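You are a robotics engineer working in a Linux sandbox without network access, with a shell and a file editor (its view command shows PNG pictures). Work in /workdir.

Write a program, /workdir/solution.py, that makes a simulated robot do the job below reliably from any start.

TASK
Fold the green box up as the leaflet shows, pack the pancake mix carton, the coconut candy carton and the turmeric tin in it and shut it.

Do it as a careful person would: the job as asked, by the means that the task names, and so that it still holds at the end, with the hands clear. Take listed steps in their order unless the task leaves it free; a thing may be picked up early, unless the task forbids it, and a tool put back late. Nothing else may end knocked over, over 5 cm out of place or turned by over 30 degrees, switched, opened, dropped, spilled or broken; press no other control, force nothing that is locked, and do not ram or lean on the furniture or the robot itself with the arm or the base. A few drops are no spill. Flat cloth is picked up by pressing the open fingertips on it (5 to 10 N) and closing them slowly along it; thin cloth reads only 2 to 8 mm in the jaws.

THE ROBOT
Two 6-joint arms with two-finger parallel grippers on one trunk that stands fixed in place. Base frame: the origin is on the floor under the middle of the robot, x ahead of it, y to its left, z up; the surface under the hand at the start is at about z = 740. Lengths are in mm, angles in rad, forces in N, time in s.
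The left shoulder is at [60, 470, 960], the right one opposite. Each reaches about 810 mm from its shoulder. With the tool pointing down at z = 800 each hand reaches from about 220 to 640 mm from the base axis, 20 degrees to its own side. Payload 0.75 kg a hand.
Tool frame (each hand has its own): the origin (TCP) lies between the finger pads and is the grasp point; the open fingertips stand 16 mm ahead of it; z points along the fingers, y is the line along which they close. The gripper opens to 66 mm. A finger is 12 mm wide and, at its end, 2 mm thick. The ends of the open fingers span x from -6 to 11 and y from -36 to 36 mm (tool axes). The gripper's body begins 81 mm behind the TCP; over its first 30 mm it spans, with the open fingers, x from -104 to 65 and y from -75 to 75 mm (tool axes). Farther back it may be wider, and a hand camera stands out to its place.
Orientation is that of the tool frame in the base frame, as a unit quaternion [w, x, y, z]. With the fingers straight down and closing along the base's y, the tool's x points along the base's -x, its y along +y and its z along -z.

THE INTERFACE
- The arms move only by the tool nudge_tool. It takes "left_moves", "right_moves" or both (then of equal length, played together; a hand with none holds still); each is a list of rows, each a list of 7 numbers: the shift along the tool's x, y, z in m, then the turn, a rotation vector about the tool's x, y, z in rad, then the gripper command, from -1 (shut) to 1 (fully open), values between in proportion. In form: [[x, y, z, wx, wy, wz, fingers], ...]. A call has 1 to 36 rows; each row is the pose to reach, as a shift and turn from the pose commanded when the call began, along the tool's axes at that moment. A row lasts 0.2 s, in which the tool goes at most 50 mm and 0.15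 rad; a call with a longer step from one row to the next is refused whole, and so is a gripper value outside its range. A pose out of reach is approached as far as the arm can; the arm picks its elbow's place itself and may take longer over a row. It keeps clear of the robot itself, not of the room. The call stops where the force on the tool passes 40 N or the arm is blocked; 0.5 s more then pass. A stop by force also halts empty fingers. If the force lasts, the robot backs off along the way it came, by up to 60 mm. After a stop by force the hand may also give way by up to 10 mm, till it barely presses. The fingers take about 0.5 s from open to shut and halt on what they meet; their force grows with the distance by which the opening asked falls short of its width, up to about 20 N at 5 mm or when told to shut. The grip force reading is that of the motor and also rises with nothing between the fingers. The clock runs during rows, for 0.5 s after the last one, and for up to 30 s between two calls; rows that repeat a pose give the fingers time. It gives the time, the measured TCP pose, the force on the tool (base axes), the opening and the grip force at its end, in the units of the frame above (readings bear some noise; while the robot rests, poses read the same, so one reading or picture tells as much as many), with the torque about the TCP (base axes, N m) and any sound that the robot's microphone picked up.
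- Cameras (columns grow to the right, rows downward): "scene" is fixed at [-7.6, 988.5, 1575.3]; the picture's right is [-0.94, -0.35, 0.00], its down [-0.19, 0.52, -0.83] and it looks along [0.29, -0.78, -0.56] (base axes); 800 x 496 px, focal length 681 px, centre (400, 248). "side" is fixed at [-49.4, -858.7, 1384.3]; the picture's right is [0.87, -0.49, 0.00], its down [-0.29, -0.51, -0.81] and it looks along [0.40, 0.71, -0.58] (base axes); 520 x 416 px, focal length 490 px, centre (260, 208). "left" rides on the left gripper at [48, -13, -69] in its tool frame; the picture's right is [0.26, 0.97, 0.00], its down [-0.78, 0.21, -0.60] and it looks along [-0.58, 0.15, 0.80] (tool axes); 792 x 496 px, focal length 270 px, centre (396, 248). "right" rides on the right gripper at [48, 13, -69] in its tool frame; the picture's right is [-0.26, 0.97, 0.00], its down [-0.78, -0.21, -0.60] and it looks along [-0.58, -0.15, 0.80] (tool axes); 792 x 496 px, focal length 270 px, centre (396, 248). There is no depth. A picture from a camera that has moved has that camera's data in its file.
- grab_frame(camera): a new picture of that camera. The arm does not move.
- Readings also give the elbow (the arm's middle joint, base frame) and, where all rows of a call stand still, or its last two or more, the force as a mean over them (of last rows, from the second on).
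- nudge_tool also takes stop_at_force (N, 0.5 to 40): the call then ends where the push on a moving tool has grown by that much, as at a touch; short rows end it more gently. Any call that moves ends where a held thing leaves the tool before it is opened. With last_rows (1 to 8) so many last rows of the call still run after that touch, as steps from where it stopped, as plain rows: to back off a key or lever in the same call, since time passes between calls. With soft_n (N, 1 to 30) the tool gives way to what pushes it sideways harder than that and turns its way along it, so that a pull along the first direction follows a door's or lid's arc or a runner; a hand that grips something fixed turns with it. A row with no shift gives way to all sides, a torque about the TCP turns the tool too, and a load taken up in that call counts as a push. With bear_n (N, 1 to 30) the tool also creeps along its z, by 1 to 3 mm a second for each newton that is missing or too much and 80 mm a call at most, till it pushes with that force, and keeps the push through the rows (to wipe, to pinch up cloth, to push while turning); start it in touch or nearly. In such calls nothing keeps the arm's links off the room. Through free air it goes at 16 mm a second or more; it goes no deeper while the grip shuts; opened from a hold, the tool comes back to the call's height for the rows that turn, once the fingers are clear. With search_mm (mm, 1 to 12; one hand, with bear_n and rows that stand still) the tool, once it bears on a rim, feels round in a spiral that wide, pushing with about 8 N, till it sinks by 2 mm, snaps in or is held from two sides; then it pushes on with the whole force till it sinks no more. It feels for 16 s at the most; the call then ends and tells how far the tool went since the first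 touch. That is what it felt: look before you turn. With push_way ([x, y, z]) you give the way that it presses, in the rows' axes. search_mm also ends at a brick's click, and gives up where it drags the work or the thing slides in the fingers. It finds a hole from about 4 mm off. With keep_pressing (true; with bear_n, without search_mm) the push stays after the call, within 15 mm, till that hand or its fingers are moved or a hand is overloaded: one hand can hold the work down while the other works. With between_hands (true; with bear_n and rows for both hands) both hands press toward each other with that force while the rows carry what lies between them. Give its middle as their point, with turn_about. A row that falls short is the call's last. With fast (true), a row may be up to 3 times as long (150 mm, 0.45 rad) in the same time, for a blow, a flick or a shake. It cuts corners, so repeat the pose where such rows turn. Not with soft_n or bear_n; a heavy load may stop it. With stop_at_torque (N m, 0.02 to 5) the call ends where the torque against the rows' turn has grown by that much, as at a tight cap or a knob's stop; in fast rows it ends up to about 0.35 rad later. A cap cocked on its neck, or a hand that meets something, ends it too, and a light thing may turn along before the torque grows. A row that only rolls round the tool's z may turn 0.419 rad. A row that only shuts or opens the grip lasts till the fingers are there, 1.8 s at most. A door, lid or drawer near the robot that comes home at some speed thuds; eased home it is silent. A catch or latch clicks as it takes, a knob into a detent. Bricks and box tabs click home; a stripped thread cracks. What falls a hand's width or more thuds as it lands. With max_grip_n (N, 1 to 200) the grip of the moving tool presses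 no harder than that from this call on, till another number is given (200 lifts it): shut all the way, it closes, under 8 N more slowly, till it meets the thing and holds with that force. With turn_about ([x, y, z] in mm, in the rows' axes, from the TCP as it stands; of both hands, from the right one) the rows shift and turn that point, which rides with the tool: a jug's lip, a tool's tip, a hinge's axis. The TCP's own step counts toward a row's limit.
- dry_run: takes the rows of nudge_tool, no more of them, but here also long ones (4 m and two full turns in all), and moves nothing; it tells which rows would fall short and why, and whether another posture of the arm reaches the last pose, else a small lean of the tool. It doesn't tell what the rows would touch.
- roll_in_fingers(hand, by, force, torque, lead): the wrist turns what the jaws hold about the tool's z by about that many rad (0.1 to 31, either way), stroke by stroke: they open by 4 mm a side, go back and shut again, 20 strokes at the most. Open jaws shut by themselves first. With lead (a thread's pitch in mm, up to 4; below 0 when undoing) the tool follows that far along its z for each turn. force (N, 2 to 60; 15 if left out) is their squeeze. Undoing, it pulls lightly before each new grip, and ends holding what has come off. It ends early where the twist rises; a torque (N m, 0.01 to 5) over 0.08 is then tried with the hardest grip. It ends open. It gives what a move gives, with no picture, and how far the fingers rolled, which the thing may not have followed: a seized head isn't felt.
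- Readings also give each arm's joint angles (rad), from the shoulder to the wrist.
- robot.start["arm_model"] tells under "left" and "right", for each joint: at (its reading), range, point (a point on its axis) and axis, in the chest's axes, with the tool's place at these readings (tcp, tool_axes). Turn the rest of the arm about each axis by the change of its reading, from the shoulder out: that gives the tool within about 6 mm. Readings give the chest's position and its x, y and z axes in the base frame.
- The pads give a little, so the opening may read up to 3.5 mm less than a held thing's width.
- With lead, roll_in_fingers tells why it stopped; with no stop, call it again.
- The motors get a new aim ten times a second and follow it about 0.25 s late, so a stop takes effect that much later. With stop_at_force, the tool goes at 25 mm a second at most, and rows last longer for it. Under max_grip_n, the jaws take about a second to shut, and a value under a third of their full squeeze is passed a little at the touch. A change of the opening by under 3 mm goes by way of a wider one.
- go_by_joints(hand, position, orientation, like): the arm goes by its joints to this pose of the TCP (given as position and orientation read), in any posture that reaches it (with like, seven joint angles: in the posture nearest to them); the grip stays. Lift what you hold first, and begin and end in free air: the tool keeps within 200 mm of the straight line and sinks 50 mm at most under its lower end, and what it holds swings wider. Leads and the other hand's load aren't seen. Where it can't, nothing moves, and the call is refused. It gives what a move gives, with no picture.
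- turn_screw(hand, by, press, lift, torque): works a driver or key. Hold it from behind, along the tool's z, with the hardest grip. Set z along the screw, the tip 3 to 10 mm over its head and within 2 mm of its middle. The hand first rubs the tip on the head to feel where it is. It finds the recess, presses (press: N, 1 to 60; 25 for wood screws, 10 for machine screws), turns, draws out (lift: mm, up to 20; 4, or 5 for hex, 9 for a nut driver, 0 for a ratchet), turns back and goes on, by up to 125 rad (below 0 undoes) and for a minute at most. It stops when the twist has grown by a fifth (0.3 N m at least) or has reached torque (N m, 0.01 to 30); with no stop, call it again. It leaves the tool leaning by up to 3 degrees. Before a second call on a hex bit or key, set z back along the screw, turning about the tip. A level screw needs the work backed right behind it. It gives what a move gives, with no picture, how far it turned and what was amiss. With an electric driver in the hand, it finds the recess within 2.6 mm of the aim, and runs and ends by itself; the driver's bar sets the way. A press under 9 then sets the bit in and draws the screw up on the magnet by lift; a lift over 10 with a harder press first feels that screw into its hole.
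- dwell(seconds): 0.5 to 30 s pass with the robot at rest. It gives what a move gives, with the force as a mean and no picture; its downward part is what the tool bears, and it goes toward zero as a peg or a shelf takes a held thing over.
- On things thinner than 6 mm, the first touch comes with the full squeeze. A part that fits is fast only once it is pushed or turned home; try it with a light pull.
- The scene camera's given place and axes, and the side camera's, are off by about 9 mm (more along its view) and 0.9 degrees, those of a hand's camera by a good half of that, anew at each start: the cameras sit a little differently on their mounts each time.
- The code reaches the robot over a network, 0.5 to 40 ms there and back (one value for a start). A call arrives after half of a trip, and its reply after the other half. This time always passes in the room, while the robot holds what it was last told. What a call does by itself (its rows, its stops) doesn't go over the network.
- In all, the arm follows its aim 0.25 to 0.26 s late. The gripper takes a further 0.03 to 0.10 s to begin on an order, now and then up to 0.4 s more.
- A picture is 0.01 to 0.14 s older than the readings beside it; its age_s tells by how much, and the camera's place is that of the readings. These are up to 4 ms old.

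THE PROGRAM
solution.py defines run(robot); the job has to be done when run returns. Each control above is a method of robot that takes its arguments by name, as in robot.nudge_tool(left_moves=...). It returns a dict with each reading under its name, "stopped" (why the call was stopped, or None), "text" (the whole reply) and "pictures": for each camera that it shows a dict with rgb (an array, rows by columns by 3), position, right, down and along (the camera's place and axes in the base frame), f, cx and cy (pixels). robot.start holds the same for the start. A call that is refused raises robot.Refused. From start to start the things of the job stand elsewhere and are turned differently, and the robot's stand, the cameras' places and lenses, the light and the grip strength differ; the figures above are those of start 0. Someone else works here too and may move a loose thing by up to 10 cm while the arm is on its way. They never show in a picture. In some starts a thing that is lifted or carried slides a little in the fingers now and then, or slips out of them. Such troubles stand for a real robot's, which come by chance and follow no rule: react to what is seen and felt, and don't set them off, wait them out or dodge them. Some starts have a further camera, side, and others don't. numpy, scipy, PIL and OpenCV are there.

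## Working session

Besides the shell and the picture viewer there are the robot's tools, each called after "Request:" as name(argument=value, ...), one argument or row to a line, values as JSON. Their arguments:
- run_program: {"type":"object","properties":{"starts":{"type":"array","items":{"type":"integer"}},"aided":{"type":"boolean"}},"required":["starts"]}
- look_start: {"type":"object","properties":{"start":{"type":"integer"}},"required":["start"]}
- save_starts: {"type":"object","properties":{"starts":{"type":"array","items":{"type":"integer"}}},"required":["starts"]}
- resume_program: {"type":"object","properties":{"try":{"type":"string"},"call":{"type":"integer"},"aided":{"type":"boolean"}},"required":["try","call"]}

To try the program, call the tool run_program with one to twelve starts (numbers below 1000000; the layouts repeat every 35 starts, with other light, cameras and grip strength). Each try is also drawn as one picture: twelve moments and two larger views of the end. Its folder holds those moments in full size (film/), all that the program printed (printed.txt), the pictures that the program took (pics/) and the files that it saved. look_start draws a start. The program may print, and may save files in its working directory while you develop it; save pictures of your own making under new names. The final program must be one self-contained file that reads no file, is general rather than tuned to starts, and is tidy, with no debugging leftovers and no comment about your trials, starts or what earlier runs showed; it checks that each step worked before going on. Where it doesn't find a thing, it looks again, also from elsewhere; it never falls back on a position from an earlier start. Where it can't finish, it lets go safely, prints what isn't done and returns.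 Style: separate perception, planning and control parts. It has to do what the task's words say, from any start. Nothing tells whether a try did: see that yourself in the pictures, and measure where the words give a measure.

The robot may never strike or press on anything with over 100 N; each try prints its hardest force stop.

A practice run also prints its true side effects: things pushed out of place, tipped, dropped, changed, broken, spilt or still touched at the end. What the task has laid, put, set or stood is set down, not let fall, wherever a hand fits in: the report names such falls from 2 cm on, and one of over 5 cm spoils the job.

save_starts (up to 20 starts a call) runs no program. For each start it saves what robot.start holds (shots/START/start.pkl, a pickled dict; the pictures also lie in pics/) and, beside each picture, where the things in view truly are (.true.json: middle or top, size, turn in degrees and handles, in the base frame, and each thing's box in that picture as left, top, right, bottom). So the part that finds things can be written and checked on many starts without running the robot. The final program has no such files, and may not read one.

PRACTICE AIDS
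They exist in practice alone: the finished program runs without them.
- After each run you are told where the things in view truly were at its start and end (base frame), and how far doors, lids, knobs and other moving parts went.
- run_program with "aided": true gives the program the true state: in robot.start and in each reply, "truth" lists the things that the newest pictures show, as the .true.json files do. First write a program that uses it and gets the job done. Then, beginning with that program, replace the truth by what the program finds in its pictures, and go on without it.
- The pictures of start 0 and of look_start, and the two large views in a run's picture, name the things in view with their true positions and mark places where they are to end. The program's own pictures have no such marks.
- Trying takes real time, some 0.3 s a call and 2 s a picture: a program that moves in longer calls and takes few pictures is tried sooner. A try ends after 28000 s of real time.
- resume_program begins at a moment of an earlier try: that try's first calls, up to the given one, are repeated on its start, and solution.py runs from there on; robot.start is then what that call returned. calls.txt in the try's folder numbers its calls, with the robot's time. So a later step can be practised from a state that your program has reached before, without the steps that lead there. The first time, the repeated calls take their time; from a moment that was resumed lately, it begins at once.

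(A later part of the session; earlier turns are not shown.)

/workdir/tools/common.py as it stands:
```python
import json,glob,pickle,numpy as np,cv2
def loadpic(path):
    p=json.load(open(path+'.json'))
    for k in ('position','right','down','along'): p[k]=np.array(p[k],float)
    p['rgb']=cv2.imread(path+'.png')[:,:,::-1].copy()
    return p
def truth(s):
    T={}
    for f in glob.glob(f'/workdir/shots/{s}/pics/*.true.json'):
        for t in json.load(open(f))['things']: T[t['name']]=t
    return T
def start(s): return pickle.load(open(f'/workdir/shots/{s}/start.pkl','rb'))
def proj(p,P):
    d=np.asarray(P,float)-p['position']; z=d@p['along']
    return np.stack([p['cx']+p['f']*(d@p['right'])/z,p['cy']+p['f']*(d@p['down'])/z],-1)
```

View /workdir/tmp/a.png

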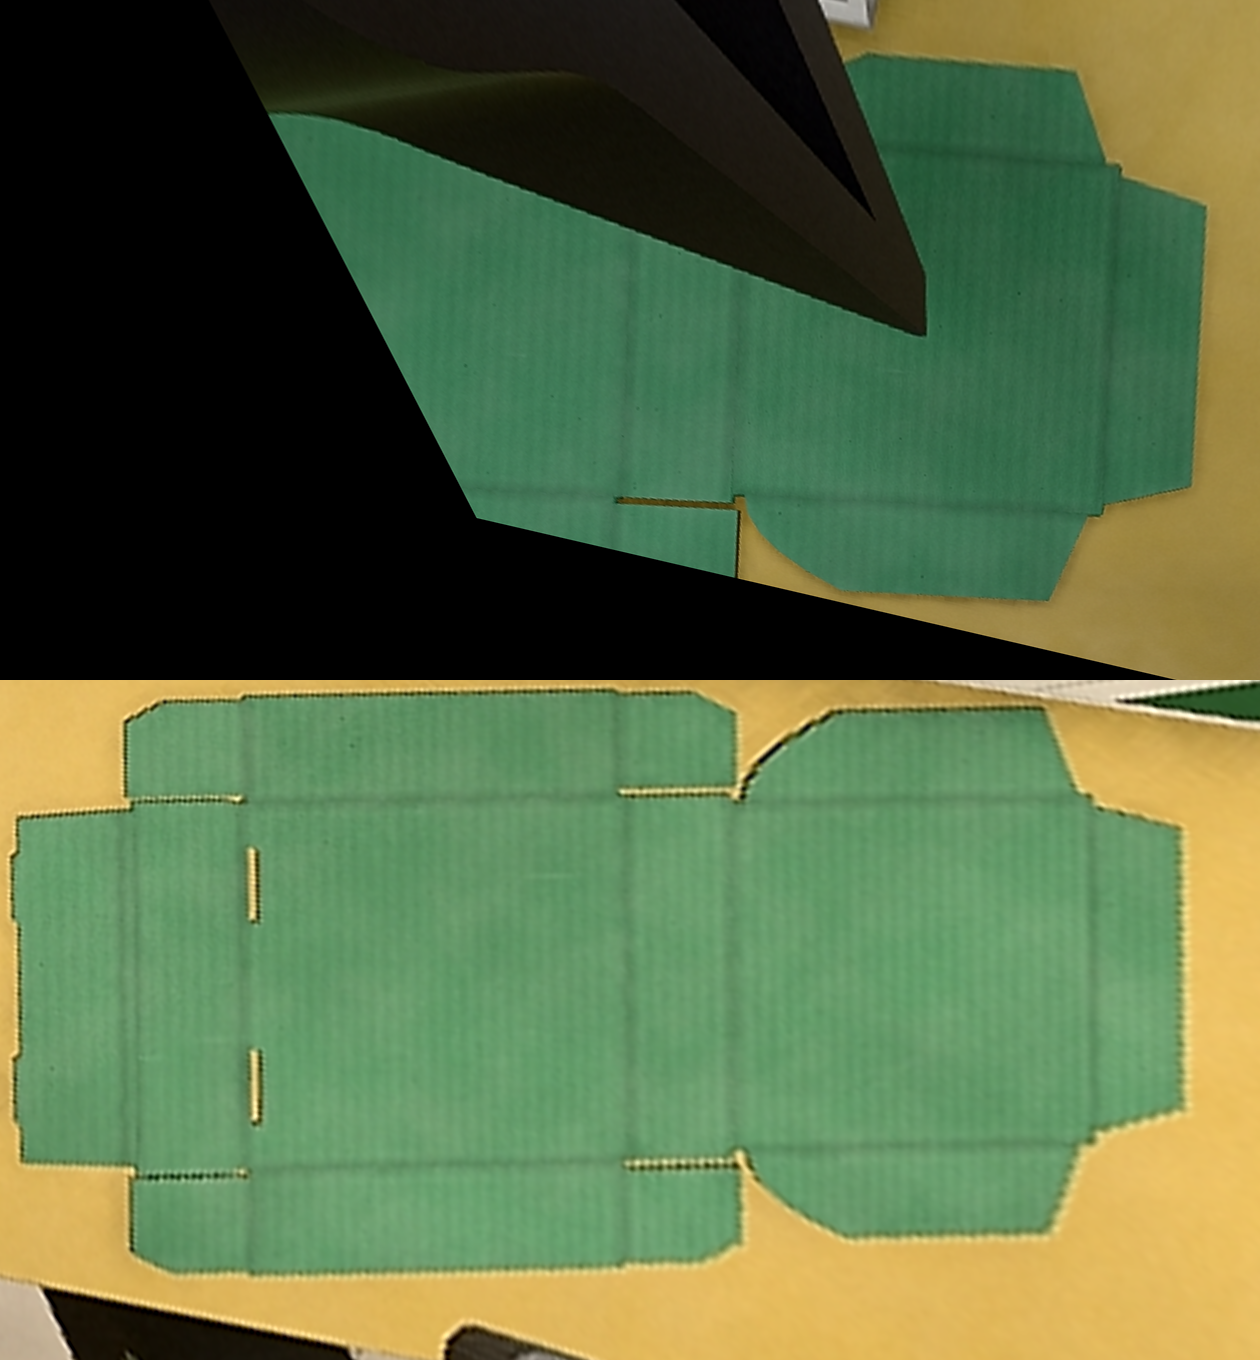

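```bash
cd /workdir; cat > tools/kin.py <<'E'
import numpy as np
from scipy.spatial.transform import Rotation as Rot
import sys; sys.path.insert(0,'/workdir/tools')
from common import *
for s in (0,9,20):
    d=start(s)
    for h in ('left','right'):
        m=d['arm_model'][h]
        at=np.array(m['at']); P=np.array(m['point']); A=np.array(m['axis']); tcp=np.array(m['tcp']); R=np.array(m['tool_axes']).T
        # go to zero pose, from the wrist inward
        for j in range(6,-1,-1):
            if j==2: continue
            r=Rot.from_rotvec(-at[j]*A[j]/np.linalg.norm(A[j])).as_matrix()
            P[j+1:]=(P[j+1:]-P[j])@r.T+P[j]; A[j+1:]=A[j+1:]@r.T; tcp=r@(tcp-P[j])+P[j]; R=r@R
        print(s,h,np.round(P,1).tolist(),np.round(A,2).tolist(),np.round(tcp,1),np.round(R,2).tolist())
        p=d['pictures'][h]; q=d[h+'_orientation']; Rt=Rot.from_quat([*q[1:],q[0]]).as_matrix()
        print('   cam',np.round(Rt.T@(p['position']-d[h+'_position']),1),np.round(Rt.T@p['right'],3),np.round(Rt.T@p['along'],3),p['f'],p['rgb'].shape)
print([ (start(s)['pictures']['left']['f'],start(s)['pictures']['right']['f'],start(s)['pictures']['scene']['f']) for s in range(8)])
E
python3 tools/kin.py; python3 -c "
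import cv2,numpy as np
a=cv2.imread('runs/004_start0/pics/009_right.png')
b=cv2.imread('runs/004_start0/pics/008_left.png')
cv2.imwrite('tmp/a.png',np.vstack([cv2.resize(a[0:150,330:730],None,fx=3,fy=3,interpolation=cv2.INTER_NEAREST),cv2.resize(b[0:180,250:650],None,fx=3,fy=3,interpolation=cv2.INTER_NEAREST)]))
"
```

```text
0 left [[60.0, 470.0, -48.0], [60.0, 470.0, 0.0], [60.0, 470.0, 0.0], [119.5, 470.0, 300.0], [119.5, 470.0, 500.1], [119.5, 470.0, 600.0], [119.4, 470.0, 704.8]] [[0.0, 0.0, -1.0], [-0.0, 1.0, 0.0], [0.0, 0.0, 0.0], [-0.0, 1.0, 0.0], [0.0, 0.0, -1.0], [0.0, 1.0, 0.0], [0.0, -0.0, -1.0]] [119.3 470.  799.8] [[1.0, 0.0, -0.0], [-0.0, 1.0, 0.0], [0.0, -0.0, 1.0]]
   cam [ 48.4 -12.4 -69.6] [ 0.256  0.967 -0.001] [-0.577  0.154  0.802] 269.5 (496, 792, 3)
0 right [[60.0, -470.0, -48.1], [60.0, -470.0, 0.0], [60.0, -470.0, 0.0], [119.5, -470.0, 300.0], [119.6, -470.1, 500.0], [119.5, -470.0, 600.1], [119.6, -470.0, 704.9]] [[0.0, 0.0, 1.0], [0.0, 1.0, 0.0], [0.0, 0.0, 0.0], [0.0, 1.0, -0.0], [0.0, 0.0, 1.0], [-0.0, 1.0, -0.0], [0.0, -0.0, 1.0]] [ 119.5 -470.   799.9] [[1.0, -0.0, -0.0], [0.0, 1.0, -0.0], [0.0, 0.0, 1.0]]
   cam [ 47.9  12.1 -69.4] [-0.256  0.967  0.001] [-0.577 -0.154  0.802] 269.5 (496, 792, 3)
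9 left [[60.0, 470.0, -48.0], [60.0, 470.0, -0.0], [60.0, 470.0, -0.0], [119.6, 470.0, 300.0], [119.6, 469.9, 499.9], [119.6, 470.0, 600.0], [119.6, 470.0, 704.7]] [[0.0, 0.0, -1.0], [0.0, 1.0, 0.0], [0.0, 0.0, 0.0], [0.0, 1.0, -0.0], [-0.0, -0.0, -1.0], [0.0, 1.0, -0.0], [-0.0, -0.0, -1.0]] [119.5 470.  799.7] [[1.0, 0.0, -0.0], [-0.0, 1.0, 0.0], [0.0, -0.0, 1.0]]
   cam [ 47.5 -13.  -69.8] [ 0.256  0.967 -0.001] [-0.576  0.153  0.803] 269.5 (496, 792, 3)
9 right [[60.0, -470.0, -48.1], [60.0, -470.0, 0.0], [60.0, -470.0, 0.0], [119.6, -470.0, 300.0], [119.6, -470.0, 500.0], [119.6, -470.1, 600.0], [119.6, -470.0, 704.8]] [[0.0, 0.0, 1.0], [-0.0, 1.0, 0.0], [0.0, 0.0, 0.0], [-0.0, 1.0, 0.0], [0.0, -0.0, 1.0], [-0.0, 1.0, 0.0], [-0.0, -0.0, 1.0]] [ 119.5 -470.   799.8] [[1.0, -0.0, -0.0], [0.0, 1.0, -0.0], [0.0, 0.0, 1.0]]
   cam [ 47.1  13.1 -69.4] [-0.256  0.967  0.   ] [-0.575 -0.153  0.804] 269.5 (496, 792, 3)
20 left [[60.0, 470.0, -48.0], [60.0, 470.0, 0.0], [60.0, 470.0, 0.0], [119.5, 470.1, 300.0], [119.6, 470.0, 500.0], [119.6, 470.0, 600.0], [119.5, 470.0, 704.7]] [[0.0, 0.0, -1.0], [-0.0, 1.0, 0.0], [0.0, 0.0, 0.0], [-0.0, 1.0, -0.0], [0.0, 0.0, -1.0], [-0.0, 1.0, 0.0], [0.0, -0.0, -1.0]] [119.4 470.  799.7] [[1.0, 0.0, -0.0], [-0.0, 1.0, 0.0], [0.0, -0.0, 1.0]]
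   cam [ 48.  -12.9 -69.7] [ 0.256  0.967 -0.   ] [-0.574  0.152  0.805] 269.5 (496, 792, 3)
20 right [[60.0, -470.0, -48.1], [60.0, -470.0, 0.0], [60.0, -470.0, 0.0], [119.6, -470.0, 300.0], [119.6, -470.0, 500.0], [119.6, -470.0, 600.0], [119.7, -470.0, 704.7]] [[0.0, 0.0, 1.0], [0.0, 1.0, 0.0], [0.0, 0.0, 0.0], [0.0, 1.0, -0.0], [0.0, -0.0, 1.0], [-0.0, 1.0, 0.0], [0.0, -0.0, 1.0]] [ 119.6 -470.   799.7] [[1.0, -0.0, -0.0], [0.0, 1.0, -0.0], [0.0, 0.0, 1.0]]
   cam [ 47.2  12.4 -69.5] [-0.256  0.967 -0.   ] [-0.575 -0.152  0.804] 269.5 (496, 792, 3)
[(269.5, 269.5, 681.4), (269.5, 269.5, 473.0), (269.5, 269.5, 663.5), (269.5, 269.5, 527.8), (269.5, 269.5, 681.4), (269.5, 269.5, 467.6), (269.5, 269.5, 418.0), (269.5, 269.5, 505.4)]
```

View /workdir/tmp/a.png

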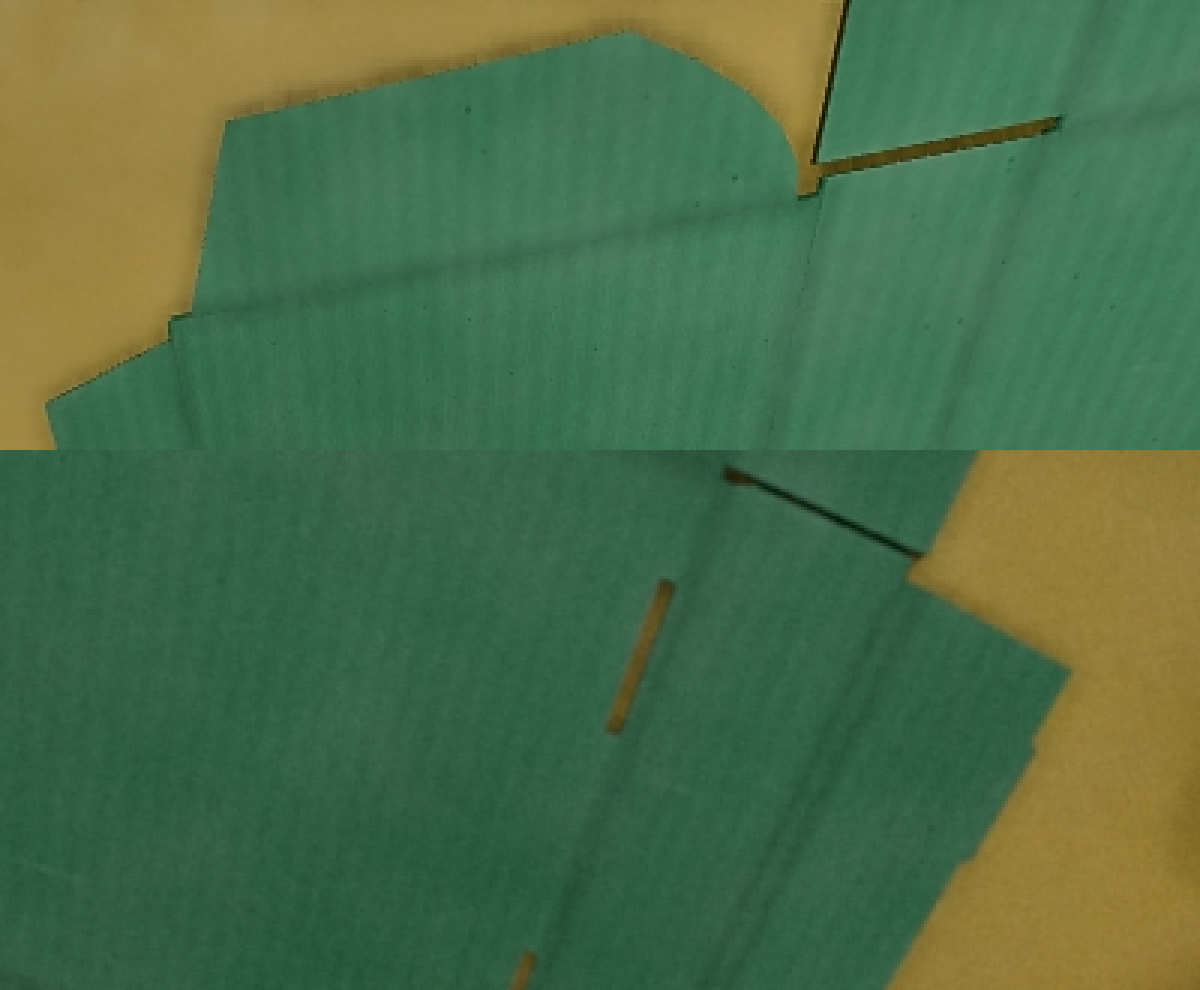

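```bash
cd /workdir; mkdir -p dev; cat > dev/lib0.py <<'E'
import pickle, numpy as np
from scipy.spatial.transform import Rotation as Rot
def quat(q): return Rot.from_quat([q[1],q[2],q[3],q[0]]).as_matrix()
def rot(v): return Rot.from_rotvec(v).as_matrix()
def frame(z, x):
    z=np.array(z,float); z/=np.linalg.norm(z); x=np.array(x,float); x-=z*(x@z); x/=np.linalg.norm(x)
    return np.array([x,np.cross(z,x),z]).T
def ik_ok(h,p,R):
    s=np.array([60,470 if h=='left' else -470,960.])
    return np.linalg.norm(p-200*R[:,2]-s)<590
E
cat > solution.py <<'E'
import sys; sys.path.insert(0,'/workdir/dev')
from lib0 import *
def run(robot):
    s=robot.start
    cmd={h:(np.array(s[h+'_position']),quat(s[h+'_orientation'])) for h in ('left','right')}
    log=[]
    def go(h,p,R,g=1,**kw):
        p0,R0=cmd[h]; d=R0.T@(np.array(p)-p0); w=Rot.from_matrix(R0.T@R).as_rotvec()
        n=int(max(np.linalg.norm(d)/30,np.linalg.norm(w)/.12))+1
        rows=[[*(d*min(1,(i+1)/n)/1000),*(w*min(1,(i+1)/n)),g] for i in range(n+3)]
        r=robot.nudge_tool(**{h+'_moves':[list(map(float,x)) for x in rows]},**kw)
        cmd[h]=(np.array(p,float),R)
        if 'reach' in r['text'] or r['stopped']: print('!!',h,p,r['stopped'])
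        return r
    T={t['name']:t for t in s['truth']}
    c=np.array(T['green box']['centre'])
    rng=np.random.default_rng(1)
    for h,sg in (('left',1),('right',-1)):
        o='right' if h=='left' else 'left'
        go(o,[300,-sg*430,1000],frame([0,0,-1],[-1,0,0]))
        k=0
        while k<22:
            p=np.array([rng.uniform(310,480),c[1]+(rng.uniform(-60,200) if sg>0 else rng.uniform(-330,40)),rng.uniform(800,900)])
            tilt=rng.uniform(-.55,.55,2); tilt[0]=abs(tilt[0])*.8-.1
            yaw=rng.uniform(-1.6,1.6)
            R=frame([tilt[0],tilt[1]-sg*.3,-1],[-np.cos(yaw),-np.sin(yaw),0])
            if not ik_ok(h,p,R): continue
            k+=1
            go(h,p,R)
            r=robot.grab_frame(camera=h)
            log.append(dict(h=h,cmd=(p,R),r=r))
        go(h,[300,sg*430,1000],frame([0,0,-1],[-1,0,0]))
    r=robot.grab_frame(camera='scene'); r2=robot.grab_frame(camera='side')
    print(r['text'][-600:]); print(r.keys())
    pickle.dump(dict(log=log,start=s,scene=r,side=r2),open('log.pkl','wb'))
E
```

```text
(no output)
```

Request:
run_program(
  starts=[12],
  aided=true,
)

```text
start 12: the program ran to its end; ended at 149 s after 94 calls; force stops 0; side effects: none; picture: runs/005_start12/film.png
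truly, at the start (base frame, mm): green box middle [459.0, 78.0, 741.0], turned -175.0 degrees; pancake mix carton middle [408.0, -432.0, 752.0], turned -172.0 degrees; green box inside top [459.0, 76.0, 743.0], turned -175.0 degrees; coconut candy carton middle [631.0, 349.0, 750.0], turned -27.0 degrees; turmeric tin middle [300.0, 374.0, 751.0], turned -114.0 degrees; green box right back ear middle [353.0, -55.0, 741.0], turned to 0.0 degrees (shut 90.0, open 0.0); green box right lid wing middle [374.0, -176.0, 741.0], turned to 0.0 degrees (shut 90.0, open 0.0); green box back wall middle [470.0, -45.0, 741.0], turned to -0.0 degrees (shut 90.0, open 0.0); green box right front ear middle [330.0, 189.0, 741.0], turned to -0.0 degrees (shut 90.0, open 0.0); green box right side middle [341.0, 67.0, 741.0], turned to 0.0 degrees (shut 90.0, open 0.0); green box lid middle [481.0, -162.0, 741.0], turned to 0.0 degrees (shut 90.0, open 0.0); green box inner wall middle [441.0, 260.0, 741.0], turned to -0.0 degrees (shut 90.0, open 0.0); green box wall top middle [444.0, 230.0, 741.0], turned to -0.0 degrees (shut 90.0, open 0.0); green box front wall middle [447.0, 201.0, 741.0], turned to -0.0 degrees (shut 90.0, open 0.0); green box lid flap middle [492.0, -275.0, 741.0], turned to 0.0 degrees (shut 90.0, open 0.0); green box left back ear middle [588.0, -33.0, 741.0], turned to 0.0 degrees (shut 90.0, open 0.0)
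truly, at the end (base frame, mm): green box middle [459.0, 78.0, 741.0], turned -175.0 degrees; pancake mix carton middle [408.0, -432.0, 752.0], turned -172.0 degrees; green box inside top [459.0, 76.0, 743.0], turned -175.0 degrees; coconut candy carton middle [631.0, 349.0, 750.0], turned -27.0 degrees; turmeric tin middle [300.0, 374.0, 751.0], turned -114.0 degrees; green box inner wall middle [441.0, 260.0, 741.0], turned to -0.0 degrees (shut 90.0, open 0.0); green box lid flap middle [492.0, -275.0, 741.0], turned to 0.0 degrees (shut 90.0, open 0.0); green box right front ear middle [330.0, 189.0, 741.0], turned to -0.0 degrees (shut 90.0, open 0.0); green box wall top middle [444.0, 230.0, 741.0], turned to -0.0 degrees (shut 90.0, open 0.0); green box right lid wing middle [374.0, -176.0, 741.0], turned to 0.0 degrees (shut 90.0, open 0.0); green box front wall middle [447.0, 201.0, 741.0], turned to -0.0 degrees (shut 90.0, open 0.0); green box lid middle [481.0, -162.0, 741.0], turned to 0.0 degrees (shut 90.0, open 0.0); green box left front ear middle [565.0, 211.0, 741.0], turned to -0.0 degrees (shut 90.0, open 0.0); green box right side middle [341.0, 67.0, 741.0], turned to 0.0 degrees (shut 90.0, open 0.0)
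truly, parts that move: green box right back ear turns from 90 (shut) to 0 (open) degrees: 0 at the start, 0 to 0 on the way, 0 at the end; green box right lid wing turns from 90 (shut) to 0 (open) degrees: 0 at the start, 0 to 0 on the way, 0 at the end; green box back wall turns from 90 (shut) to 0 (open) degrees: -0 at the start, -0 to -0 on the way, -0 at the end; green box right front ear turns from 90 (shut) to 0 (open) degrees: -0 at the start, -0 to -0 on the way, -0 at the end; green box right side turns from 90 (shut) to 0 (open) degrees: 0 at the start, 0 to 0 on the way, 0 at the end; green box lid turns from 90 (shut) to 0 (open) degrees: 0 at the start, 0 to 0 on the way, 0 at the end; green box inner wall turns from 90 (shut) to 0 (open) degrees: -0 at the start, -0 to -0 on the way, -0 at the end; green box wall top turns from 90 (shut) to 0 (open) degrees: -0 at the start, -0 to -0 on the way, -0 at the end
taken
dict_keys(['stopped', 'text', 'taken', 'truth', 'pictures'])
```

```bash
cd /workdir; cat > tools/fitflat.py <<'E'
import sys; sys.path.insert(0,'/workdir/tools')
from common import *
from scipy.spatial.transform import Rotation as Rot
from scipy.ndimage import map_coordinates, gaussian_filter1d
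from scipy.optimize import least_squares
TH=2.9
# right half edges (x>0), card on the left of the direction of travel
CH=[[(0,-207.5),(33,-207.5)],[(35,-210),(66,-210)],[(68,-207.5),(86.5,-207.5),(90,-156.3)],
    [(94,-152),(135,-152),(143,-135),(143,-95)],[(145,-92),(145,92)],[(143,95),(143,135),(135,152),(93.5,152),(93.5,97)],
    [(89.5,98),(89.5,148)],[(90,154),(100,163),(112,177),(121,189),(128.5,202),(128.5,308),(89,326)],[(82,334),(70,377),(0,377)],
    [(35,-87),(67,-87)][::-1],[(35,-91),(67,-91)]]
def samples(CH,step=4):
    P=[];N=[];I=[];names=[]
    for ch in CH:
        for a,b in zip(ch[:-1],ch[1:]):
            a=np.array(a,float);b=np.array(b,float);L=np.linalg.norm(b-a);d=(b-a)/L;n=np.array([d[1],-d[0]])
            t=np.arange(2.5,L-2.4,step)
            for sg in (1,-1):
                for u in t: P.append((a+d*u)*[sg,1]);N.append(n*[sg,1]);I.append((len(names),u/L))
            names.append((tuple(a),tuple(b)))
    return np.array(P),np.array(N),np.array(I),names
def project(C,R,pic,P):
    q=(P-C)@R
    return np.stack([pic['cx']+pic['f']*q[:,0]/q[:,2],pic['cy']+pic['f']*q[:,1]/q[:,2]],-1)+OFF
OFF=-0.5
def measure(pic,C,R,P2,N2,rng):
    if 'R' not in pic:
        f=pic['rgb'].astype(np.float32); f=cv2.GaussianBlur(f,(0,0),0.7)
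        pic['R']=f[...,0]; pic['g']=np.log((f[...,1]+3)/(f[...,0]+3)); pic['y']=np.log((f[...,0]+3)/(f[...,2]+3))
    facing=((C[:2]-P2)*N2).sum(1)>0
    P=np.c_[P2,np.where(facing,0,TH)]
    uv=project(C,R,pic,P); T=np.c_[-N2[:,1],N2[:,0],0*N2[:,0]]
    t=project(C,R,pic,P+T)-uv; n=np.c_[t[:,1],-t[:,0]]; n/=np.linalg.norm(n,axis=1)[:,None]
    o=project(C,R,pic,P+np.c_[N2,0*N2[:,0]])-uv; sc=(n*o).sum(1); n*=np.sign(sc)[:,None]
    s=np.arange(-rng-3,rng+3.01,.5); X=uv[:,None]+s[None,:,None]*n[:,None]
    g=lambda k: map_coordinates(pic[k],[X[...,1],X[...,0]],order=1,cval=np.nan)
    Rr,G,Y=g('R'),g('g'),g('y')
    d=Rr[:,7:-5]-Rr[:,5:-7]; ok=(G[:,:-12]>.15)&(G[:,12:]<.05)&(Y[:,12:]>.3)
    d=np.where(ok,d,0); d=np.nan_to_num(d); k=np.clip(d.argmax(1),1,d.shape[1]-2); i=np.arange(len(k))
    a,b,c=d[i,k-1],d[i,k],d[i,k+1]; good=(a>0)&(c>0)&(b>8)&(b>=a)&(b>=c)&(((P-C)@R)[:,2]>30)
    off=s[6:-6][k]+.25*(a-c)/np.minimum(a-2*b+c,-1e-6)
    return good,P,uv+off[:,None]*n,n,np.abs(sc)
def fit(pic,C,R,P2,N2,ranges=(30,20,10,5,3,3)):
    for rng in ranges:
        good,P,m,n,sc=measure(pic,C,R,P2,N2,rng)
        if good.sum()<20: return None
        def res(x): return np.r_[((project(C+x[:3],R@Rot.from_rotvec(x[3:]).as_matrix(),pic,P[good])-m[good])*n[good]).sum(1),x[:3]/30,x[3:]/.1]
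        r=least_squares(res,np.zeros(6),loss='cauchy',f_scale=rng/6,x_scale=[1,1,1,.005,.005,.005])
        C=C+r.x[:3]; R=R@Rot.from_rotvec(r.x[3:]).as_matrix()
    return C,R,good,r.fun[:-6],sc[good],r.jac
def boxT(b):
    a=np.radians(b['yaw']); return np.array([*b['centre'][:2],740.]),Rot.from_rotvec([0,0,a]).as_matrix()
if __name__=='__main__':
    L=pickle.load(open('runs/005_start12/log.pkl','rb'))
    c,Rb=boxT(truth(12)['green box'])
    P2,N2,I,names=samples(CH); acc=[]; out=[]
    for e in L['log']:
        pic=e['r']['pictures'][e['h']]
        C0=Rb.T@(pic['position']-c); R0=Rb.T@np.array([pic['right'],pic['down'],pic['along']]).T
        f=fit(pic,C0,R0,P2,N2)
        if f is None: print('none'); continue
        C,R,good,r,sc,J=f
        sd=np.sqrt(np.diag(np.linalg.inv(J.T@J)))
        print(e['h'][0],good.sum(),'%.2f'%np.median(abs(r)),np.round(Rb@(C-C0),1),np.round(np.degrees(Rb@Rot.from_matrix(R@R0.T).as_rotvec()),1),np.round(sd[:3].max(),1))
        acc+=list(zip(I[good,0],I[good,1],-r/sc))
        out.append(dict(h=e['h'],cmd=e['cmd'],read=(np.array(pic['position']),Rb@R0),true=(c+Rb@C,Rb@R),n=good.sum(),J=J,med=np.median(abs(r)),Rb=Rb))
    pickle.dump(out,open('tmp/cal12.pkl','wb'))
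    acc=np.array(acc)
    for i,nm in enumerate(names):
        a=acc[acc[:,0]==i]
        if len(a)>5: print([tuple(map(float,x)) for x in nm],len(a),np.round([np.median(a[a[:,1]<.5,2]),np.median(a[a[:,1]>=.5,2])],2))
E
python3 tools/fitflat.py 2>&1 | grep -v Warn
```

```text
l 169 0.15 [ 6.4 -2.  -6.1] [ 0.1 -1.  -2.6] 1.1
l 131 0.33 [  1.5 -10.   -3.1] [ 1.2  0.1 -2. ] 1.3
l 267 0.27 [ 1.7 -3.7 -5.7] [-0.4 -1.2 -2.3] 0.5
l 146 0.27 [-3.9 -4.2 -6.2] [ 0.1 -1.3 -2.3] 2.0
l 134 0.25 [-0.9 -5.3 -5.4] [ 0.2 -1.7 -2.2] 2.9
l 154 0.20 [-2.6 -5.3 -5.6] [ 0.3 -0.9 -2.4] 1.3
l 132 0.15 [-1.8 -1.8 -7.9] [ 0.4 -1.2 -2.4] 2.4
l 170 0.23 [-4.1 -4.8 -7.3] [ 0.  -1.2 -2.6] 1.1
l 150 0.27 [-1.  -4.7 -5.7] [ 0.2 -1.8 -2. ] 1.4
l 224 0.19 [-1.1  1.3 -7.7] [ 0.  -0.3 -2.6] 0.9
l 195 0.47 [ 1.7  5.7 -5.8] [-0.4  0.5 -3.4] 1.3
l 230 0.18 [ 3.  -4.1 -4.6] [ 0.1 -1.3 -2.4] 0.8
l 124 0.18 [ 1.  -2.3 -5.5] [ 0.4 -0.4 -2.5] 2.0
l 228 0.33 [ 4.2 -1.5 -4.9] [ 0.2  0.1 -2.8] 0.8
l 153 0.24 [-0.8 -2.3 -4.2] [ 0.3 -0.9 -2.3] 1.3
l 128 0.14 [-1.7 -2.5 -4.1] [ 0.4 -1.1 -2. ] 1.8
l 196 0.17 [ 1.6 -1.6 -7.3] [-0.1 -0.5 -2.7] 0.6
l 210 0.33 [ 2.8 -4.1 -5. ] [ 0.1 -0.5 -2.8] 1.3
l 124 0.23 [ -7.    9.4 -13.5] [-1.2 -3.8 -4.2] 1.7
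l 98 0.27 [ 3.1  5.7 -5.6] [-1.2  0.3 -3.1] 0.8
l 208 0.27 [ 2.8 -2.3 -5. ] [-0.2 -0.6 -2.6] 0.8
l 246 0.14 [-0.9 -1.5 -8. ] [-0.4 -1.4 -2.5] 0.5
r 104 0.22 [-2.4 -2.6  1. ] [ 0.1  1.4 -1.3] 1.0
r 112 0.41 [  3.4 -13.6   2.7] [ 1.4  2.  -1.3] 1.0
r 118 0.15 [ 0.9 -1.6  4.1] [ 0.4  1.2 -2.3] 4.5
r 215 0.22 [ 1.3 -8.3  1.7] [ 0.6  0.8 -2.6] 0.8
r 155 0.27 [ 0.1 -1.1  2.8] [ 0.4  0.8 -2. ] 1.4
r 196 0.26 [ 2.8 -7.6  0.7] [ 0.4  1.5 -1.3] 1.0
r 101 0.34 [11.5 -6.3 11.2] [ 0.7  3.5 -2.5] 0.6
r 112 0.30 [ 4.5 -5.9  1.9] [ 0.5  1.9 -2.5] 1.3
r 142 0.22 [  5.3 -10.5   0.3] [ 1.7  1.  -2. ] 1.5
r 146 0.47 [ 5.1 -0.6  6.1] [-0.   2.2 -2.9] 0.5
r 275 0.43 [ 6.9 -6.7  3. ] [ 0.7  1.  -2. ] 0.7
r 162 0.48 [ 8.9 -7.4  4.5] [ 1.   3.  -2.2] 1.6
r 214 0.23 [ 3.4 -7.2  0.2] [ 0.3  1.4 -1.7] 0.6
r 295 0.18 [-0.8  0.2  2.8] [ 0.4  0.6 -2.4] 0.7
r 117 0.23 [ 6.1 -2.1 -3.7] [-0.8  1.8 -2.5] 1.7
r 238 0.33 [ 4.5 -3.4  5.2] [ 0.4  0.7 -2.3] 1.3
r 138 0.26 [ -3.  -12.1   2.6] [ 1.6  0.8 -1.9] 1.0
r 126 0.41 [ 8.1 -0.4  3.7] [-0.2  2.  -3.4] 1.1
r 85 0.29 [10.5 -7.6  6.1] [ 1.8  3.  -2.7] 3.3
r 116 0.36 [ 5.8 -0.5 -1.7] [-0.6  2.3 -2.4] 1.3
r 109 0.47 [ 1.5 -9.6 -1.7] [ 1.3  0.2 -2.9] 1.2
r 110 0.24 [ 5.4  1.5 -3. ] [-1.2  1.6 -2.7] 1.2
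[(0.0, -207.5), (33.0, -207.5)] 307 [-0.1 -0.1]
[(35.0, -210.0), (66.0, -210.0)] 265 [0.33 0.31]
[(68.0, -207.5), (86.5, -207.5)] 142 [-0.41 -0.34]
[(86.5, -207.5), (90.0, -156.3)] 432 [-0.01 -0.42]
[(94.0, -152.0), (135.0, -152.0)] 375 [0.33 0.27]
[(135.0, -152.0), (143.0, -135.0)] 141 [-0.93 -0.78]
[(143.0, -135.0), (143.0, -95.0)] 373 [0.31 0.13]
[(145.0, -92.0), (145.0, 92.0)] 2085 [ 0.  -0.1]
[(143.0, 95.0), (143.0, 135.0)] 366 [-0.15 -0.05]
[(143.0, 135.0), (135.0, 152.0)] 134 [-1.07 -1.24]
[(135.0, 152.0), (93.5, 152.0)] 359 [0.26 0.19]
[(93.5, 152.0), (93.5, 97.0)] 55 [-1.07 -0.62]
[(89.5, 98.0), (89.5, 148.0)] 50 [-0.01  0.  ]
[(90.0, 154.0), (100.0, 163.0)] 85 [-0.34  1.02]
[(100.0, 163.0), (112.0, 177.0)] 103 [0.81 1.09]
[(112.0, 177.0), (121.0, 189.0)] 108 [0.96 0.55]
[(121.0, 189.0), (128.5, 202.0)] 109 [ 0.08 -0.36]
[(128.5, 202.0), (128.5, 308.0)] 668 [0.45 0.24]
[(128.5, 308.0), (89.0, 326.0)] 279 [ 0.39 -0.55]
[(82.0, 334.0), (70.0, 377.0)] 242 [-0.22  0.11]
[(70.0, 377.0), (0.0, 377.0)] 464 [-0.02 -0.03]
[(67.0, -87.0), (35.0, -87.0)] 11 [-0.71 -0.29]
[(35.0, -91.0), (67.0, -91.0)] 50 [-0.19 -0.02]
```

```bash
cd /workdir; python3 - <<'E'
import re
s=open('tools/fitflat.py').read()
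a=s.index('CH=['); b=s.index('def samples')
s=s[:a]+'''CH=[[(0,-207.3),(33,-207.3)],[(35,-210.3),(66,-210.3)],[(68,-207.3),(86.5,-207.3),(89.5,-156.3)],
    [(94,-152.2),(133,-152.2),(143,-137),(143,-95)][:2],[(134,-152.2),(143,-134)],[(143,-134),(143,-95)],[(144.9,-92),(144.9,92)],[(143,95),(143,134),(134,152.2),(94.3,152.2),(94.3,97)],
    [(89.5,98),(89.5,148)],[(90,154),(100.5,162.5),(112.7,176.4),(121.3,188.8),(128.8,202),(128.8,308.3),(89,325.3)],[(82,334),(70,377),(0,377)],
    [(35,-87),(67,-87)][::-1],[(35,-91),(67,-91)]]
'''+s[b:]
s=s.replace("out.append(dict(h=e['h'],","good,P,m,n,sc=measure(pic,C,R,P2,N2,3)\n        out.append(dict(obs=(P[good],m[good],n[good]),h=e['h'],")
open('tools/fitflat.py','w').write(s)
E
python3 tools/fitflat.py 2>&1 | grep -v Warn | grep '^\['
cat > tools/kinfit.py <<'E'
import sys; sys.path.insert(0,'/workdir/tools')
from fitflat import *
rv=lambda v: Rot.from_rotvec(v).as_matrix()
PT=np.array([[0,0,0],[0,0,0],[59.55,0,300],[59.55,0,500],[59.55,0,600],[59.55,0,704.8]]); TCP=np.array([59.55,0,799.8])
def axes(h):
    s=-1 if h=='left' else 1
    return np.array([[0,0,s],[0,1,0],[0,1,0],[0,0,s],[0,1,0],[0,0,s]],float)
def fk(h,q):
    A=axes(h); R=np.eye(3); t=np.array([60,470 if h=='left' else -470,960.]); ps=[];ax=[];fr=[]
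    for j in range(6):
        ps.append(R@PT[j]+t); ax.append(R@A[j]); r=rv(A[j]*q[j]); t=t+R@(PT[j]-r@PT[j]); R=R@r; fr.append((R,t))
    return R@TCP+t,R,np.array(ps),np.array(ax),fr
def ik(h,p,R,q0):
    f=lambda q:np.r_[fk(h,q)[0]-p,200*Rot.from_matrix(fk(h,q)[1]@R.T).as_rotvec()]
    return least_squares(f,q0).x
COM=[(1,[10,0,206],.79),(2,[59.55,0,405],.32),(3,[59.55,0,551],.41),(4,[59.55,0,647],.115),(5,[48,0,690],.6)]
def torque(h,q):
    p,R,ps,ax,fr=fk(h,q); tau=np.zeros(6)
    for l,c,m in COM:
        w=fr[l][0]@np.array(c)+fr[l][1]
        for j in range(l+1): tau[j]+=ax[j]@np.cross(w-ps[j],[0,0,-9.81*m])/1000
    return tau
def mount(h):
    s=1 if h=='left' else -1
    r=np.array([.256*s,.967,0]); a=np.array([-.576,.153*s,.803]); a/=np.linalg.norm(a); r-=a*(a@r); r/=np.linalg.norm(r)
    return np.array([47.6,-12.8*s,-69.5]),np.array([r,np.cross(a,r),a]).T
if __name__=='__main__':
  D=pickle.load(open('tmp/cal12.pkl','rb')); c,Rb=boxT(truth(12)['green box']); pic=dict(f=269.5,cx=396,cy=248)
  for h in ('left','right'):
    E=[e for e in D if e['h']==h]; mc,mR=mount(h)
    for e in E:
        R=e['read'][1]@mR.T; p=e['read'][0]-R@mc
        e['q']=ik(h,p,R,[.7,.5,1.3,0,1.2,.7]); e['tau']=torque(h,e['q']); e['qc']=ik(h,*e['cmd'],e['q']); e['tcp']=p
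    def cam(x,e,dq=0):
        p,R=fk(h,e['q']+x[:6]+x[6:12]*e['tau']+x[21:27]*np.tanh(e['tau']/.02)+dq)[:2]
        return p+R@(mc+x[12:15]),R@mR@rv(x[15:18]),p,R
    def r1(x,e,dq=0):
        C,R,_,_=cam(x,e,dq); Rz=Rb@rv([0,0,x[20]]); P,m,n=e['obs']
        return ((project(C,R,pic,P@Rz.T+c+[x[18],x[19],0])-m)*n).sum(1)
    sd=np.r_[[.05]*6,[.03]*6,[5]*3,[.01]*3,.5,.5,.005,[.01]*6]
    def res(x): return np.concatenate([r1(x,e)*.2 for e in E]+[x/sd])
    r=least_squares(res,np.zeros(27),x_scale=sd,loss='soft_l1'); x=r.x
    print(h,'off',np.round(np.degrees(x[:6]),2),'compl',np.round(np.degrees(x[6:12]),2),'back',np.round(np.degrees(x[21:]),2),'cam',np.round(x[12:15],1),np.round(np.degrees(x[15:18]),2),np.round(x[18:21],3))
    for i,e in enumerate(E):
        rr=least_squares(lambda dq:np.r_[r1(x,e,dq),dq/.01],np.zeros(6),loss='cauchy',f_scale=.7)
        print('%.2f %.2f'%(np.median(abs(r1(x,e))),np.median(abs(rr.fun))),'dq',np.round(np.degrees(rr.x),1),'dp',np.round(cam(x,e,rr.x)[2]-cam(x,e)[2],1),'tau',np.round(e['tau'][1:5],2),'mv',np.round(np.sign(e['q']-E[i-1]['q'])).astype(int),'lag',np.round(e['tcp']-e['cmd'][0],1))
E
python3 tools/kinfit.py
```

```text
[(0.0, -207.3), (33.0, -207.3)] 307 [0.02 0.02]
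[(35.0, -210.3), (66.0, -210.3)] 266 [0.04 0.  ]
[(68.0, -207.3), (86.5, -207.3)] 143 [-0.1 -0.1]
[(86.5, -207.3), (89.5, -156.3)] 431 [-0.09 -0.26]
[(94.0, -152.2), (133.0, -152.2)] 342 [0.3  0.25]
[(134.0, -152.2), (143.0, -134.0)] 158 [-0.39 -0.34]
[(143.0, -134.0), (143.0, -95.0)] 372 [0.25 0.08]
[(144.9, -92.0), (144.9, 92.0)] 2057 [ 0.01 -0.08]
[(143.0, 95.0), (143.0, 134.0)] 367 [-0.27 -0.11]
[(143.0, 134.0), (134.0, 152.2)] 158 [-0.58 -0.68]
[(134.0, 152.2), (94.3, 152.2)] 335 [0.35 0.29]
[(94.3, 152.2), (94.3, 97.0)] 83 [-0.22 -0.15]
[(89.5, 98.0), (89.5, 148.0)] 41 [-0.11  0.02]
[(90.0, 154.0), (100.5, 162.5)] 92 [-0.98  0.32]
[(100.5, 162.5), (112.7, 176.4)] 142 [0.89 0.99]
[(112.7, 176.4), (121.3, 188.8)] 122 [0.63 0.39]
[(121.3, 188.8), (128.8, 202.0)] 115 [-0.04 -0.36]
[(128.8, 202.0), (128.8, 308.3)] 690 [0.48 0.27]
[(128.8, 308.3), (89.0, 325.3)] 293 [ 0.28 -0.31]
[(82.0, 334.0), (70.0, 377.0)] 240 [-0.25  0.08]
[(70.0, 377.0), (0.0, 377.0)] 464 [-0.04 -0.01]
[(67.0, -87.0), (35.0, -87.0)] 10 [-0.6  -0.15]
[(35.0, -91.0), (67.0, -91.0)] 38 [-0.15 -0.05]
left off [ 0.33  0.15 -0.54 -0.15  0.03 -2.06] compl [0.   0.01 0.04 0.32 0.35 0.35] back [ 0.    0.01 -0.02  0.   -0.03  0.09] cam [-1.3  0.6  6. ] [ 0.17 -0.32 -0.13] [ 0.258 -0.348  0.003]
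0.38 0.10 dq [-0.1  0.2 -0.2 -0.  -0.3 -0.1] dp [ 0.6 -0.  -0.3] tau [ 4.71  2.32 -0.1  -0.02] mv [-1 -1  1 -1 -1  1] lag [ 2.2 -3.9  6.8]
0.69 0.25 dq [ 0.4  0.2 -0.3 -0.5  0.3  0.5] dp [-0.8 -2.1  0.3] tau [7.06 3.24 0.15 0.15] mv [ 1  1 -1  1  1 -1] lag [1.3 1.3 4.7]
0.33 0.24 dq [ 0.  -0.1  0.   0.   0.   0.1] dp [-0.2 -0.   0.3] tau [ 5.18  2.31 -0.19 -0.11] mv [-1 -1  1  1 -1 -1] lag [ 1.1 -1.  -6.8]
0.32 0.17 dq [ 0.1  0.  -0.  -0.1 -0.   0.3] dp [-0.3 -0.5  0.1] tau [ 5.96  3.09 -0.02  0.12] mv [ 1  1 -1 -1  1  1] lag [1.1 2.3 4.3]
0.30 0.21 dq [ 0.  -0.  -0.  -0.2 -0.   0.1] dp [-0.  -0.1  0.3] tau [ 6.3   2.9  -0.19  0.01] mv [-1  1  1  1  1 -1] lag [-0.8 -2.   3.7]
0.44 0.19 dq [ 0.2  0.1 -0.3 -0.2  0.2  0.3] dp [-0.1 -1.2  0.5] tau [7.33 3.28 0.05 0.09] mv [ 1  1 -1 -1  1  1] lag [1.5 1.2 3.6]
0.34 0.14 dq [ 0.2  0.1 -0.  -0.5  0.   0.8] dp [-0.3 -0.5 -0.5] tau [5.04 2.62 0.1  0.08] mv [ 1 -1  1 -1 -1  1] lag [ 0.9  2.2 -8.7]
0.30 0.19 dq [ 0.4  0.2 -0.3 -0.5  0.   0.5] dp [-1.1 -1.8 -0.8] tau [ 7.24  3.31 -0.08  0.06] mv [-1  1 -1  1  1 -1] lag [-0.5 -0.4  2.9]
0.45 0.26 dq [ 0.4 -0.2  0.1 -0.3 -0.4  0.6] dp [-0.8 -0.5  0. ] tau [ 3.95  2.52 -0.12  0.02] mv [-1 -1  1  1 -1 -1] lag [-0.7 -1.1 -6.3]
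0.37 0.19 dq [ 0.2 -0.1  0.5 -0.4 -0.4  0.5] dp [-0.7  0.2 -1.4] tau [7.51 3.34 0.19 0.03] mv [ 1  1 -1 -1  1  1] lag [1.9 1.  3.3]
0.43 0.33 dq [-0.   0.3 -0.6  0.1  0.3 -0. ] dp [ 0.4 -1.  -0.2] tau [8.08 3.4  0.09 0.06] mv [-1  1 -1  1  1 -1] lag [0.9 0.3 2.7]
0.31 0.17 dq [ 0.   0.  -0.   0.  -0.1  0.1] dp [ 0.1 -0.3  0.1] tau [ 4.26  2.74 -0.09  0.12] mv [-1 -1  1  1 -1 -1] lag [-0.9 -0.9 -5.8]
0.51 0.12 dq [ 0.1  0.1 -0.2 -0.1  0.2  0. ] dp [ 0.2 -0.6  0.5] tau [6.94 3.19 0.12 0.12] mv [ 1  1 -1 -1  1  1] lag [1.  1.1 2.5]
0.54 0.26 dq [ 0.  -0.  -0.  -0.2  0.1  0.1] dp [0.2 0.  0.5] tau [6.26 3.05 0.01 0.11] mv [-1 -1  1  1  1 -1] lag [ -1.   -1.5 -11. ]
0.49 0.34 dq [ 0.3 -0.5  0.4 -0.8  0.1  1.1] dp [-2.5  0.3  2.1] tau [ 7.62  3.52 -0.06  0.28] mv [ 1  1 -1  1 -1  1] lag [-1.7  2.6  2.6]
0.57 0.17 dq [-0.1 -0.2  0.2 -0.  -0.   0.1] dp [-0.1  0.9  0.7] tau [ 6.91  3.02 -0.03  0.31] mv [-1 -1  1  1 -1  1] lag [ -2.    1.3 -16. ]
0.29 0.20 dq [ 0.1  0.1 -0.1 -0.   0.1  0.2] dp [-0.  -0.7 -0. ] tau [5.22 2.68 0.02 0.14] mv [ 1 -1  1 -1  1  1] lag [ 0.8  1.2 -7.8]
0.57 0.31 dq [ 0.1 -0.1  0.  -0.1 -0.1  0. ] dp [-0.4 -0.5  0.5] tau [ 6.65  3.27 -0.13  0.14] mv [-1  1 -1  1  1 -1] lag [-0.3  0.5  2.2]
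0.84 0.31 dq [ 0.  -0.   0.   0.3 -0.  -0.5] dp [-0.2 -0.4  0.4] tau [ 7.35  3.14 -0.06  0.24] mv [ 1  1 -1  1 -1  1] lag [-0.1  0.5  3.2]
0.46 0.22 dq [-0.9 -0.6  1.   1.1 -0.4 -1.7] dp [2.3 4.9 0.9] tau [ 8.22  3.39 -0.02  0.09] mv [ 1  1 -1 -1  1 -1] lag [1.3 2.  2.8]
0.32 0.20 dq [ 0.  -0.  -0.2 -0.1  0.2  0.2] dp [ 0.2 -0.1  0.7] tau [ 5.52  2.94 -0.14  0.1 ] mv [-1 -1  1  1 -1 -1] lag [-1.8 -0.6 -7.9]
0.33 0.12 dq [-0.   0.   0.3  0.4 -0.5 -0.5] dp [-0.   0.6 -1.3] tau [ 6.04  2.81 -0.06  0.19] mv [ 1  1 -1  1 -1  1] lag [-0.8  2.8  2.2]
right off [-0.89  0.82 -0.9   1.96  0.3   0.37] compl [ 0.   -0.06  0.22 -1.   -0.38 -0.36] back [-0.    0.03 -0.03  0.02 -0.04  0.14] cam [-0.2 -1.3 -4.9] [-0.11 -0.43 -0.24] [ 0.387  1.472 -0.002]
0.76 0.28 dq [ 0.6  0.2  0.2 -0.8 -0.3  0.8] dp [-2.4  1.3 -3. ] tau [ 8.33  3.21  0.03 -0.07] mv [-1  1 -1  1  1 -1] lag [-1.5 -2.4  4. ]
1.67 0.37 dq [-0.3 -0.4  0.5  0.7 -0.1 -0.5] dp [ 0.7 -1.7  1.5] tau [8.38 3.35 0.02 0.14] mv [ 1 -1  1  1 -1  1] lag [ -1.7  -4.3 -17.2]
0.88 0.20 dq [ 0.2 -0.2  0.1  0.1  0.2  0.3] dp [-1.7  0.8  1.6] tau [8.25 3.3  0.12 0.07] mv [-1 -1  1 -1  1 -1] lag [ -4.8   1.4 -15. ]
0.53 0.24 dq [-0.2 -0.4  0.8 -0.2 -0.4  0.1] dp [-0.4 -3.2 -0.3] tau [ 6.19  2.8  -0.    0.19] mv [ 1 -1  1  1 -1 -1] lag [ 0.6 -0.3 -8.8]
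0.64 0.24 dq [ 0.6  0.2 -0.4 -0.9  0.1  1.1] dp [-1.9  2.6  0.2] tau [ 8.47  3.53 -0.06  0.17] mv [-1  1 -1  1  1 -1] lag [-2.7  1.4  5.9]
0.84 0.21 dq [-0.  -0.6  1.2 -0.  -0.7 -0.4] dp [-0.3 -1.3 -0. ] tau [ 8.87  3.65 -0.04  0.22] mv [ 1  1 -1  1 -1  1] lag [ 0.  -1.3  3.3]
1.32 0.41 dq [-0.3 -0.4 -1.  -1.9  1.8  3.4] dp [1.  0.3 6.6] tau [ 6.84  2.61 -0.17 -0.05] mv [-1 -1  1  1 -1 -1] lag [-1.7  2.8 -8.9]
1.16 0.36 dq [-0.2  0.2 -0.2  0.1  0.   0.1] dp [ 1.3 -0.6 -0.6] tau [ 8.06  3.19  0.23 -0.04] mv [ 1  1 -1 -1  1  1] lag [-0.2  0.1  3.9]
0.54 0.20 dq [ 0.1 -0.4  0.6  0.1 -0.6 -0.2] dp [-1.2 -0.   0.2] tau [ 6.97  3.23 -0.24  0.08] mv [-1 -1  1  1 -1 -1] lag [-5.4  0.6 -6. ]
1.41 0.38 dq [ 0.1  0.4 -1.1  0.1  0.7  0.9] dp [-0.5  2.5  1.3] tau [ 8.68  3.4  -0.02  0.09] mv [ 1  1 -1 -1  1  1] lag [-0.6 -1.2  1.7]
1.11 0.39 dq [-0.1 -0.  -0.1 -0.3  0.1 -0.4] dp [ 0.5 -0.5  0.4] tau [ 4.9   2.63 -0.16  0.04] mv [-1 -1  1  1 -1 -1] lag [-1.9  3.4 -4.2]
1.30 0.46 dq [-0.1  0.3 -0.7  0.2  0.4  0.5] dp [1.5 0.5 0.5] tau [ 8.35  3.53 -0.11  0.22] mv [ 1  1 -1 -1  1  1] lag [ 0.7 -1.1  3.4]
0.45 0.21 dq [ 0.1 -0.5  1.4 -0.4 -1.3  0.1] dp [-0.5 -1.  -2.1] tau [8.69 3.61 0.05 0.24] mv [ 1  1 -1 -1  1 -1] lag [-0.2 -1.1  3.7]
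0.64 0.22 dq [ 0.5 -0.1  0.1 -0.3 -0.1  0.9] dp [-2.1  1.6  0.3] tau [ 5.64  2.89 -0.02  0.01] mv [-1 -1  1 -1  1 -1] lag [-1.4  3.5 -5.5]
1.18 0.32 dq [ 0.1  1.3 -1.5 -0.8  1.2  0.7] dp [ 2.1  1.  -4.1] tau [6.96 2.94 0.07 0.02] mv [ 1  1 -1 -1 -1  1] lag [ 0.2 -0.8  4.2]
0.92 0.31 dq [ 0.1 -0.  -0.2 -0.6  0.1  0.1] dp [ 0.7 -0.2  0.5] tau [ 5.24  2.49 -0.12  0.06] mv [-1 -1  1  1 -1 -1] lag [-1.1  2.2 -5. ]
1.57 0.40 dq [-0.3 -1.1  2.4  1.5 -1.6 -1.6] dp [-0.5 -4.4 -0.3] tau [ 8.44  3.55 -0.13  0.23] mv [ 1  1 -1  1  1  1] lag [-1.3 -1.8  4.1]
1.60 0.37 dq [-0.   0.5 -1.1 -0.2  0.9  0.9] dp [2.2 1.8 0.4] tau [6.5  2.7  0.04 0.  ] mv [ 1 -1  1 -1  1 -1] lag [ 0.4 -0.8 -9.2]
1.28 0.29 dq [-0.5  0.4 -0.9  0.4  1.2  0.2] dp [2.8 0.4 2. ] tau [ 4.71  2.76 -0.1   0.05] mv [-1 -1  1  1 -1  1] lag [-2.9  2.9 -4.4]
1.54 0.38 dq [ 0.1  1.1 -1.7 -0.1  1.7  0.1] dp [ 1.9  2.5 -1.2] tau [6.13 2.93 0.1  0.06] mv [ 1  1 -1 -1  1  1] lag [-0.2 -0.5  3.2]
0.68 0.42 dq [-0.2  0.1 -0.1 -0.   0.2  0.3] dp [ 0.6 -1.  -0.5] tau [ 5.67  2.47 -0.09  0.04] mv [-1 -1  1  1 -1 -1] lag [-3.8  4.6  3.5]
1.38 0.40 dq [ 0.3  0.9 -1.6 -0.8  1.7  0.8] dp [ 1.5  2.6 -0.9] tau [5.69 2.74 0.07 0.12] mv [ 1 -1 -1 -1  1  1] lag [-1.9 -2.8 -0.5]
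```

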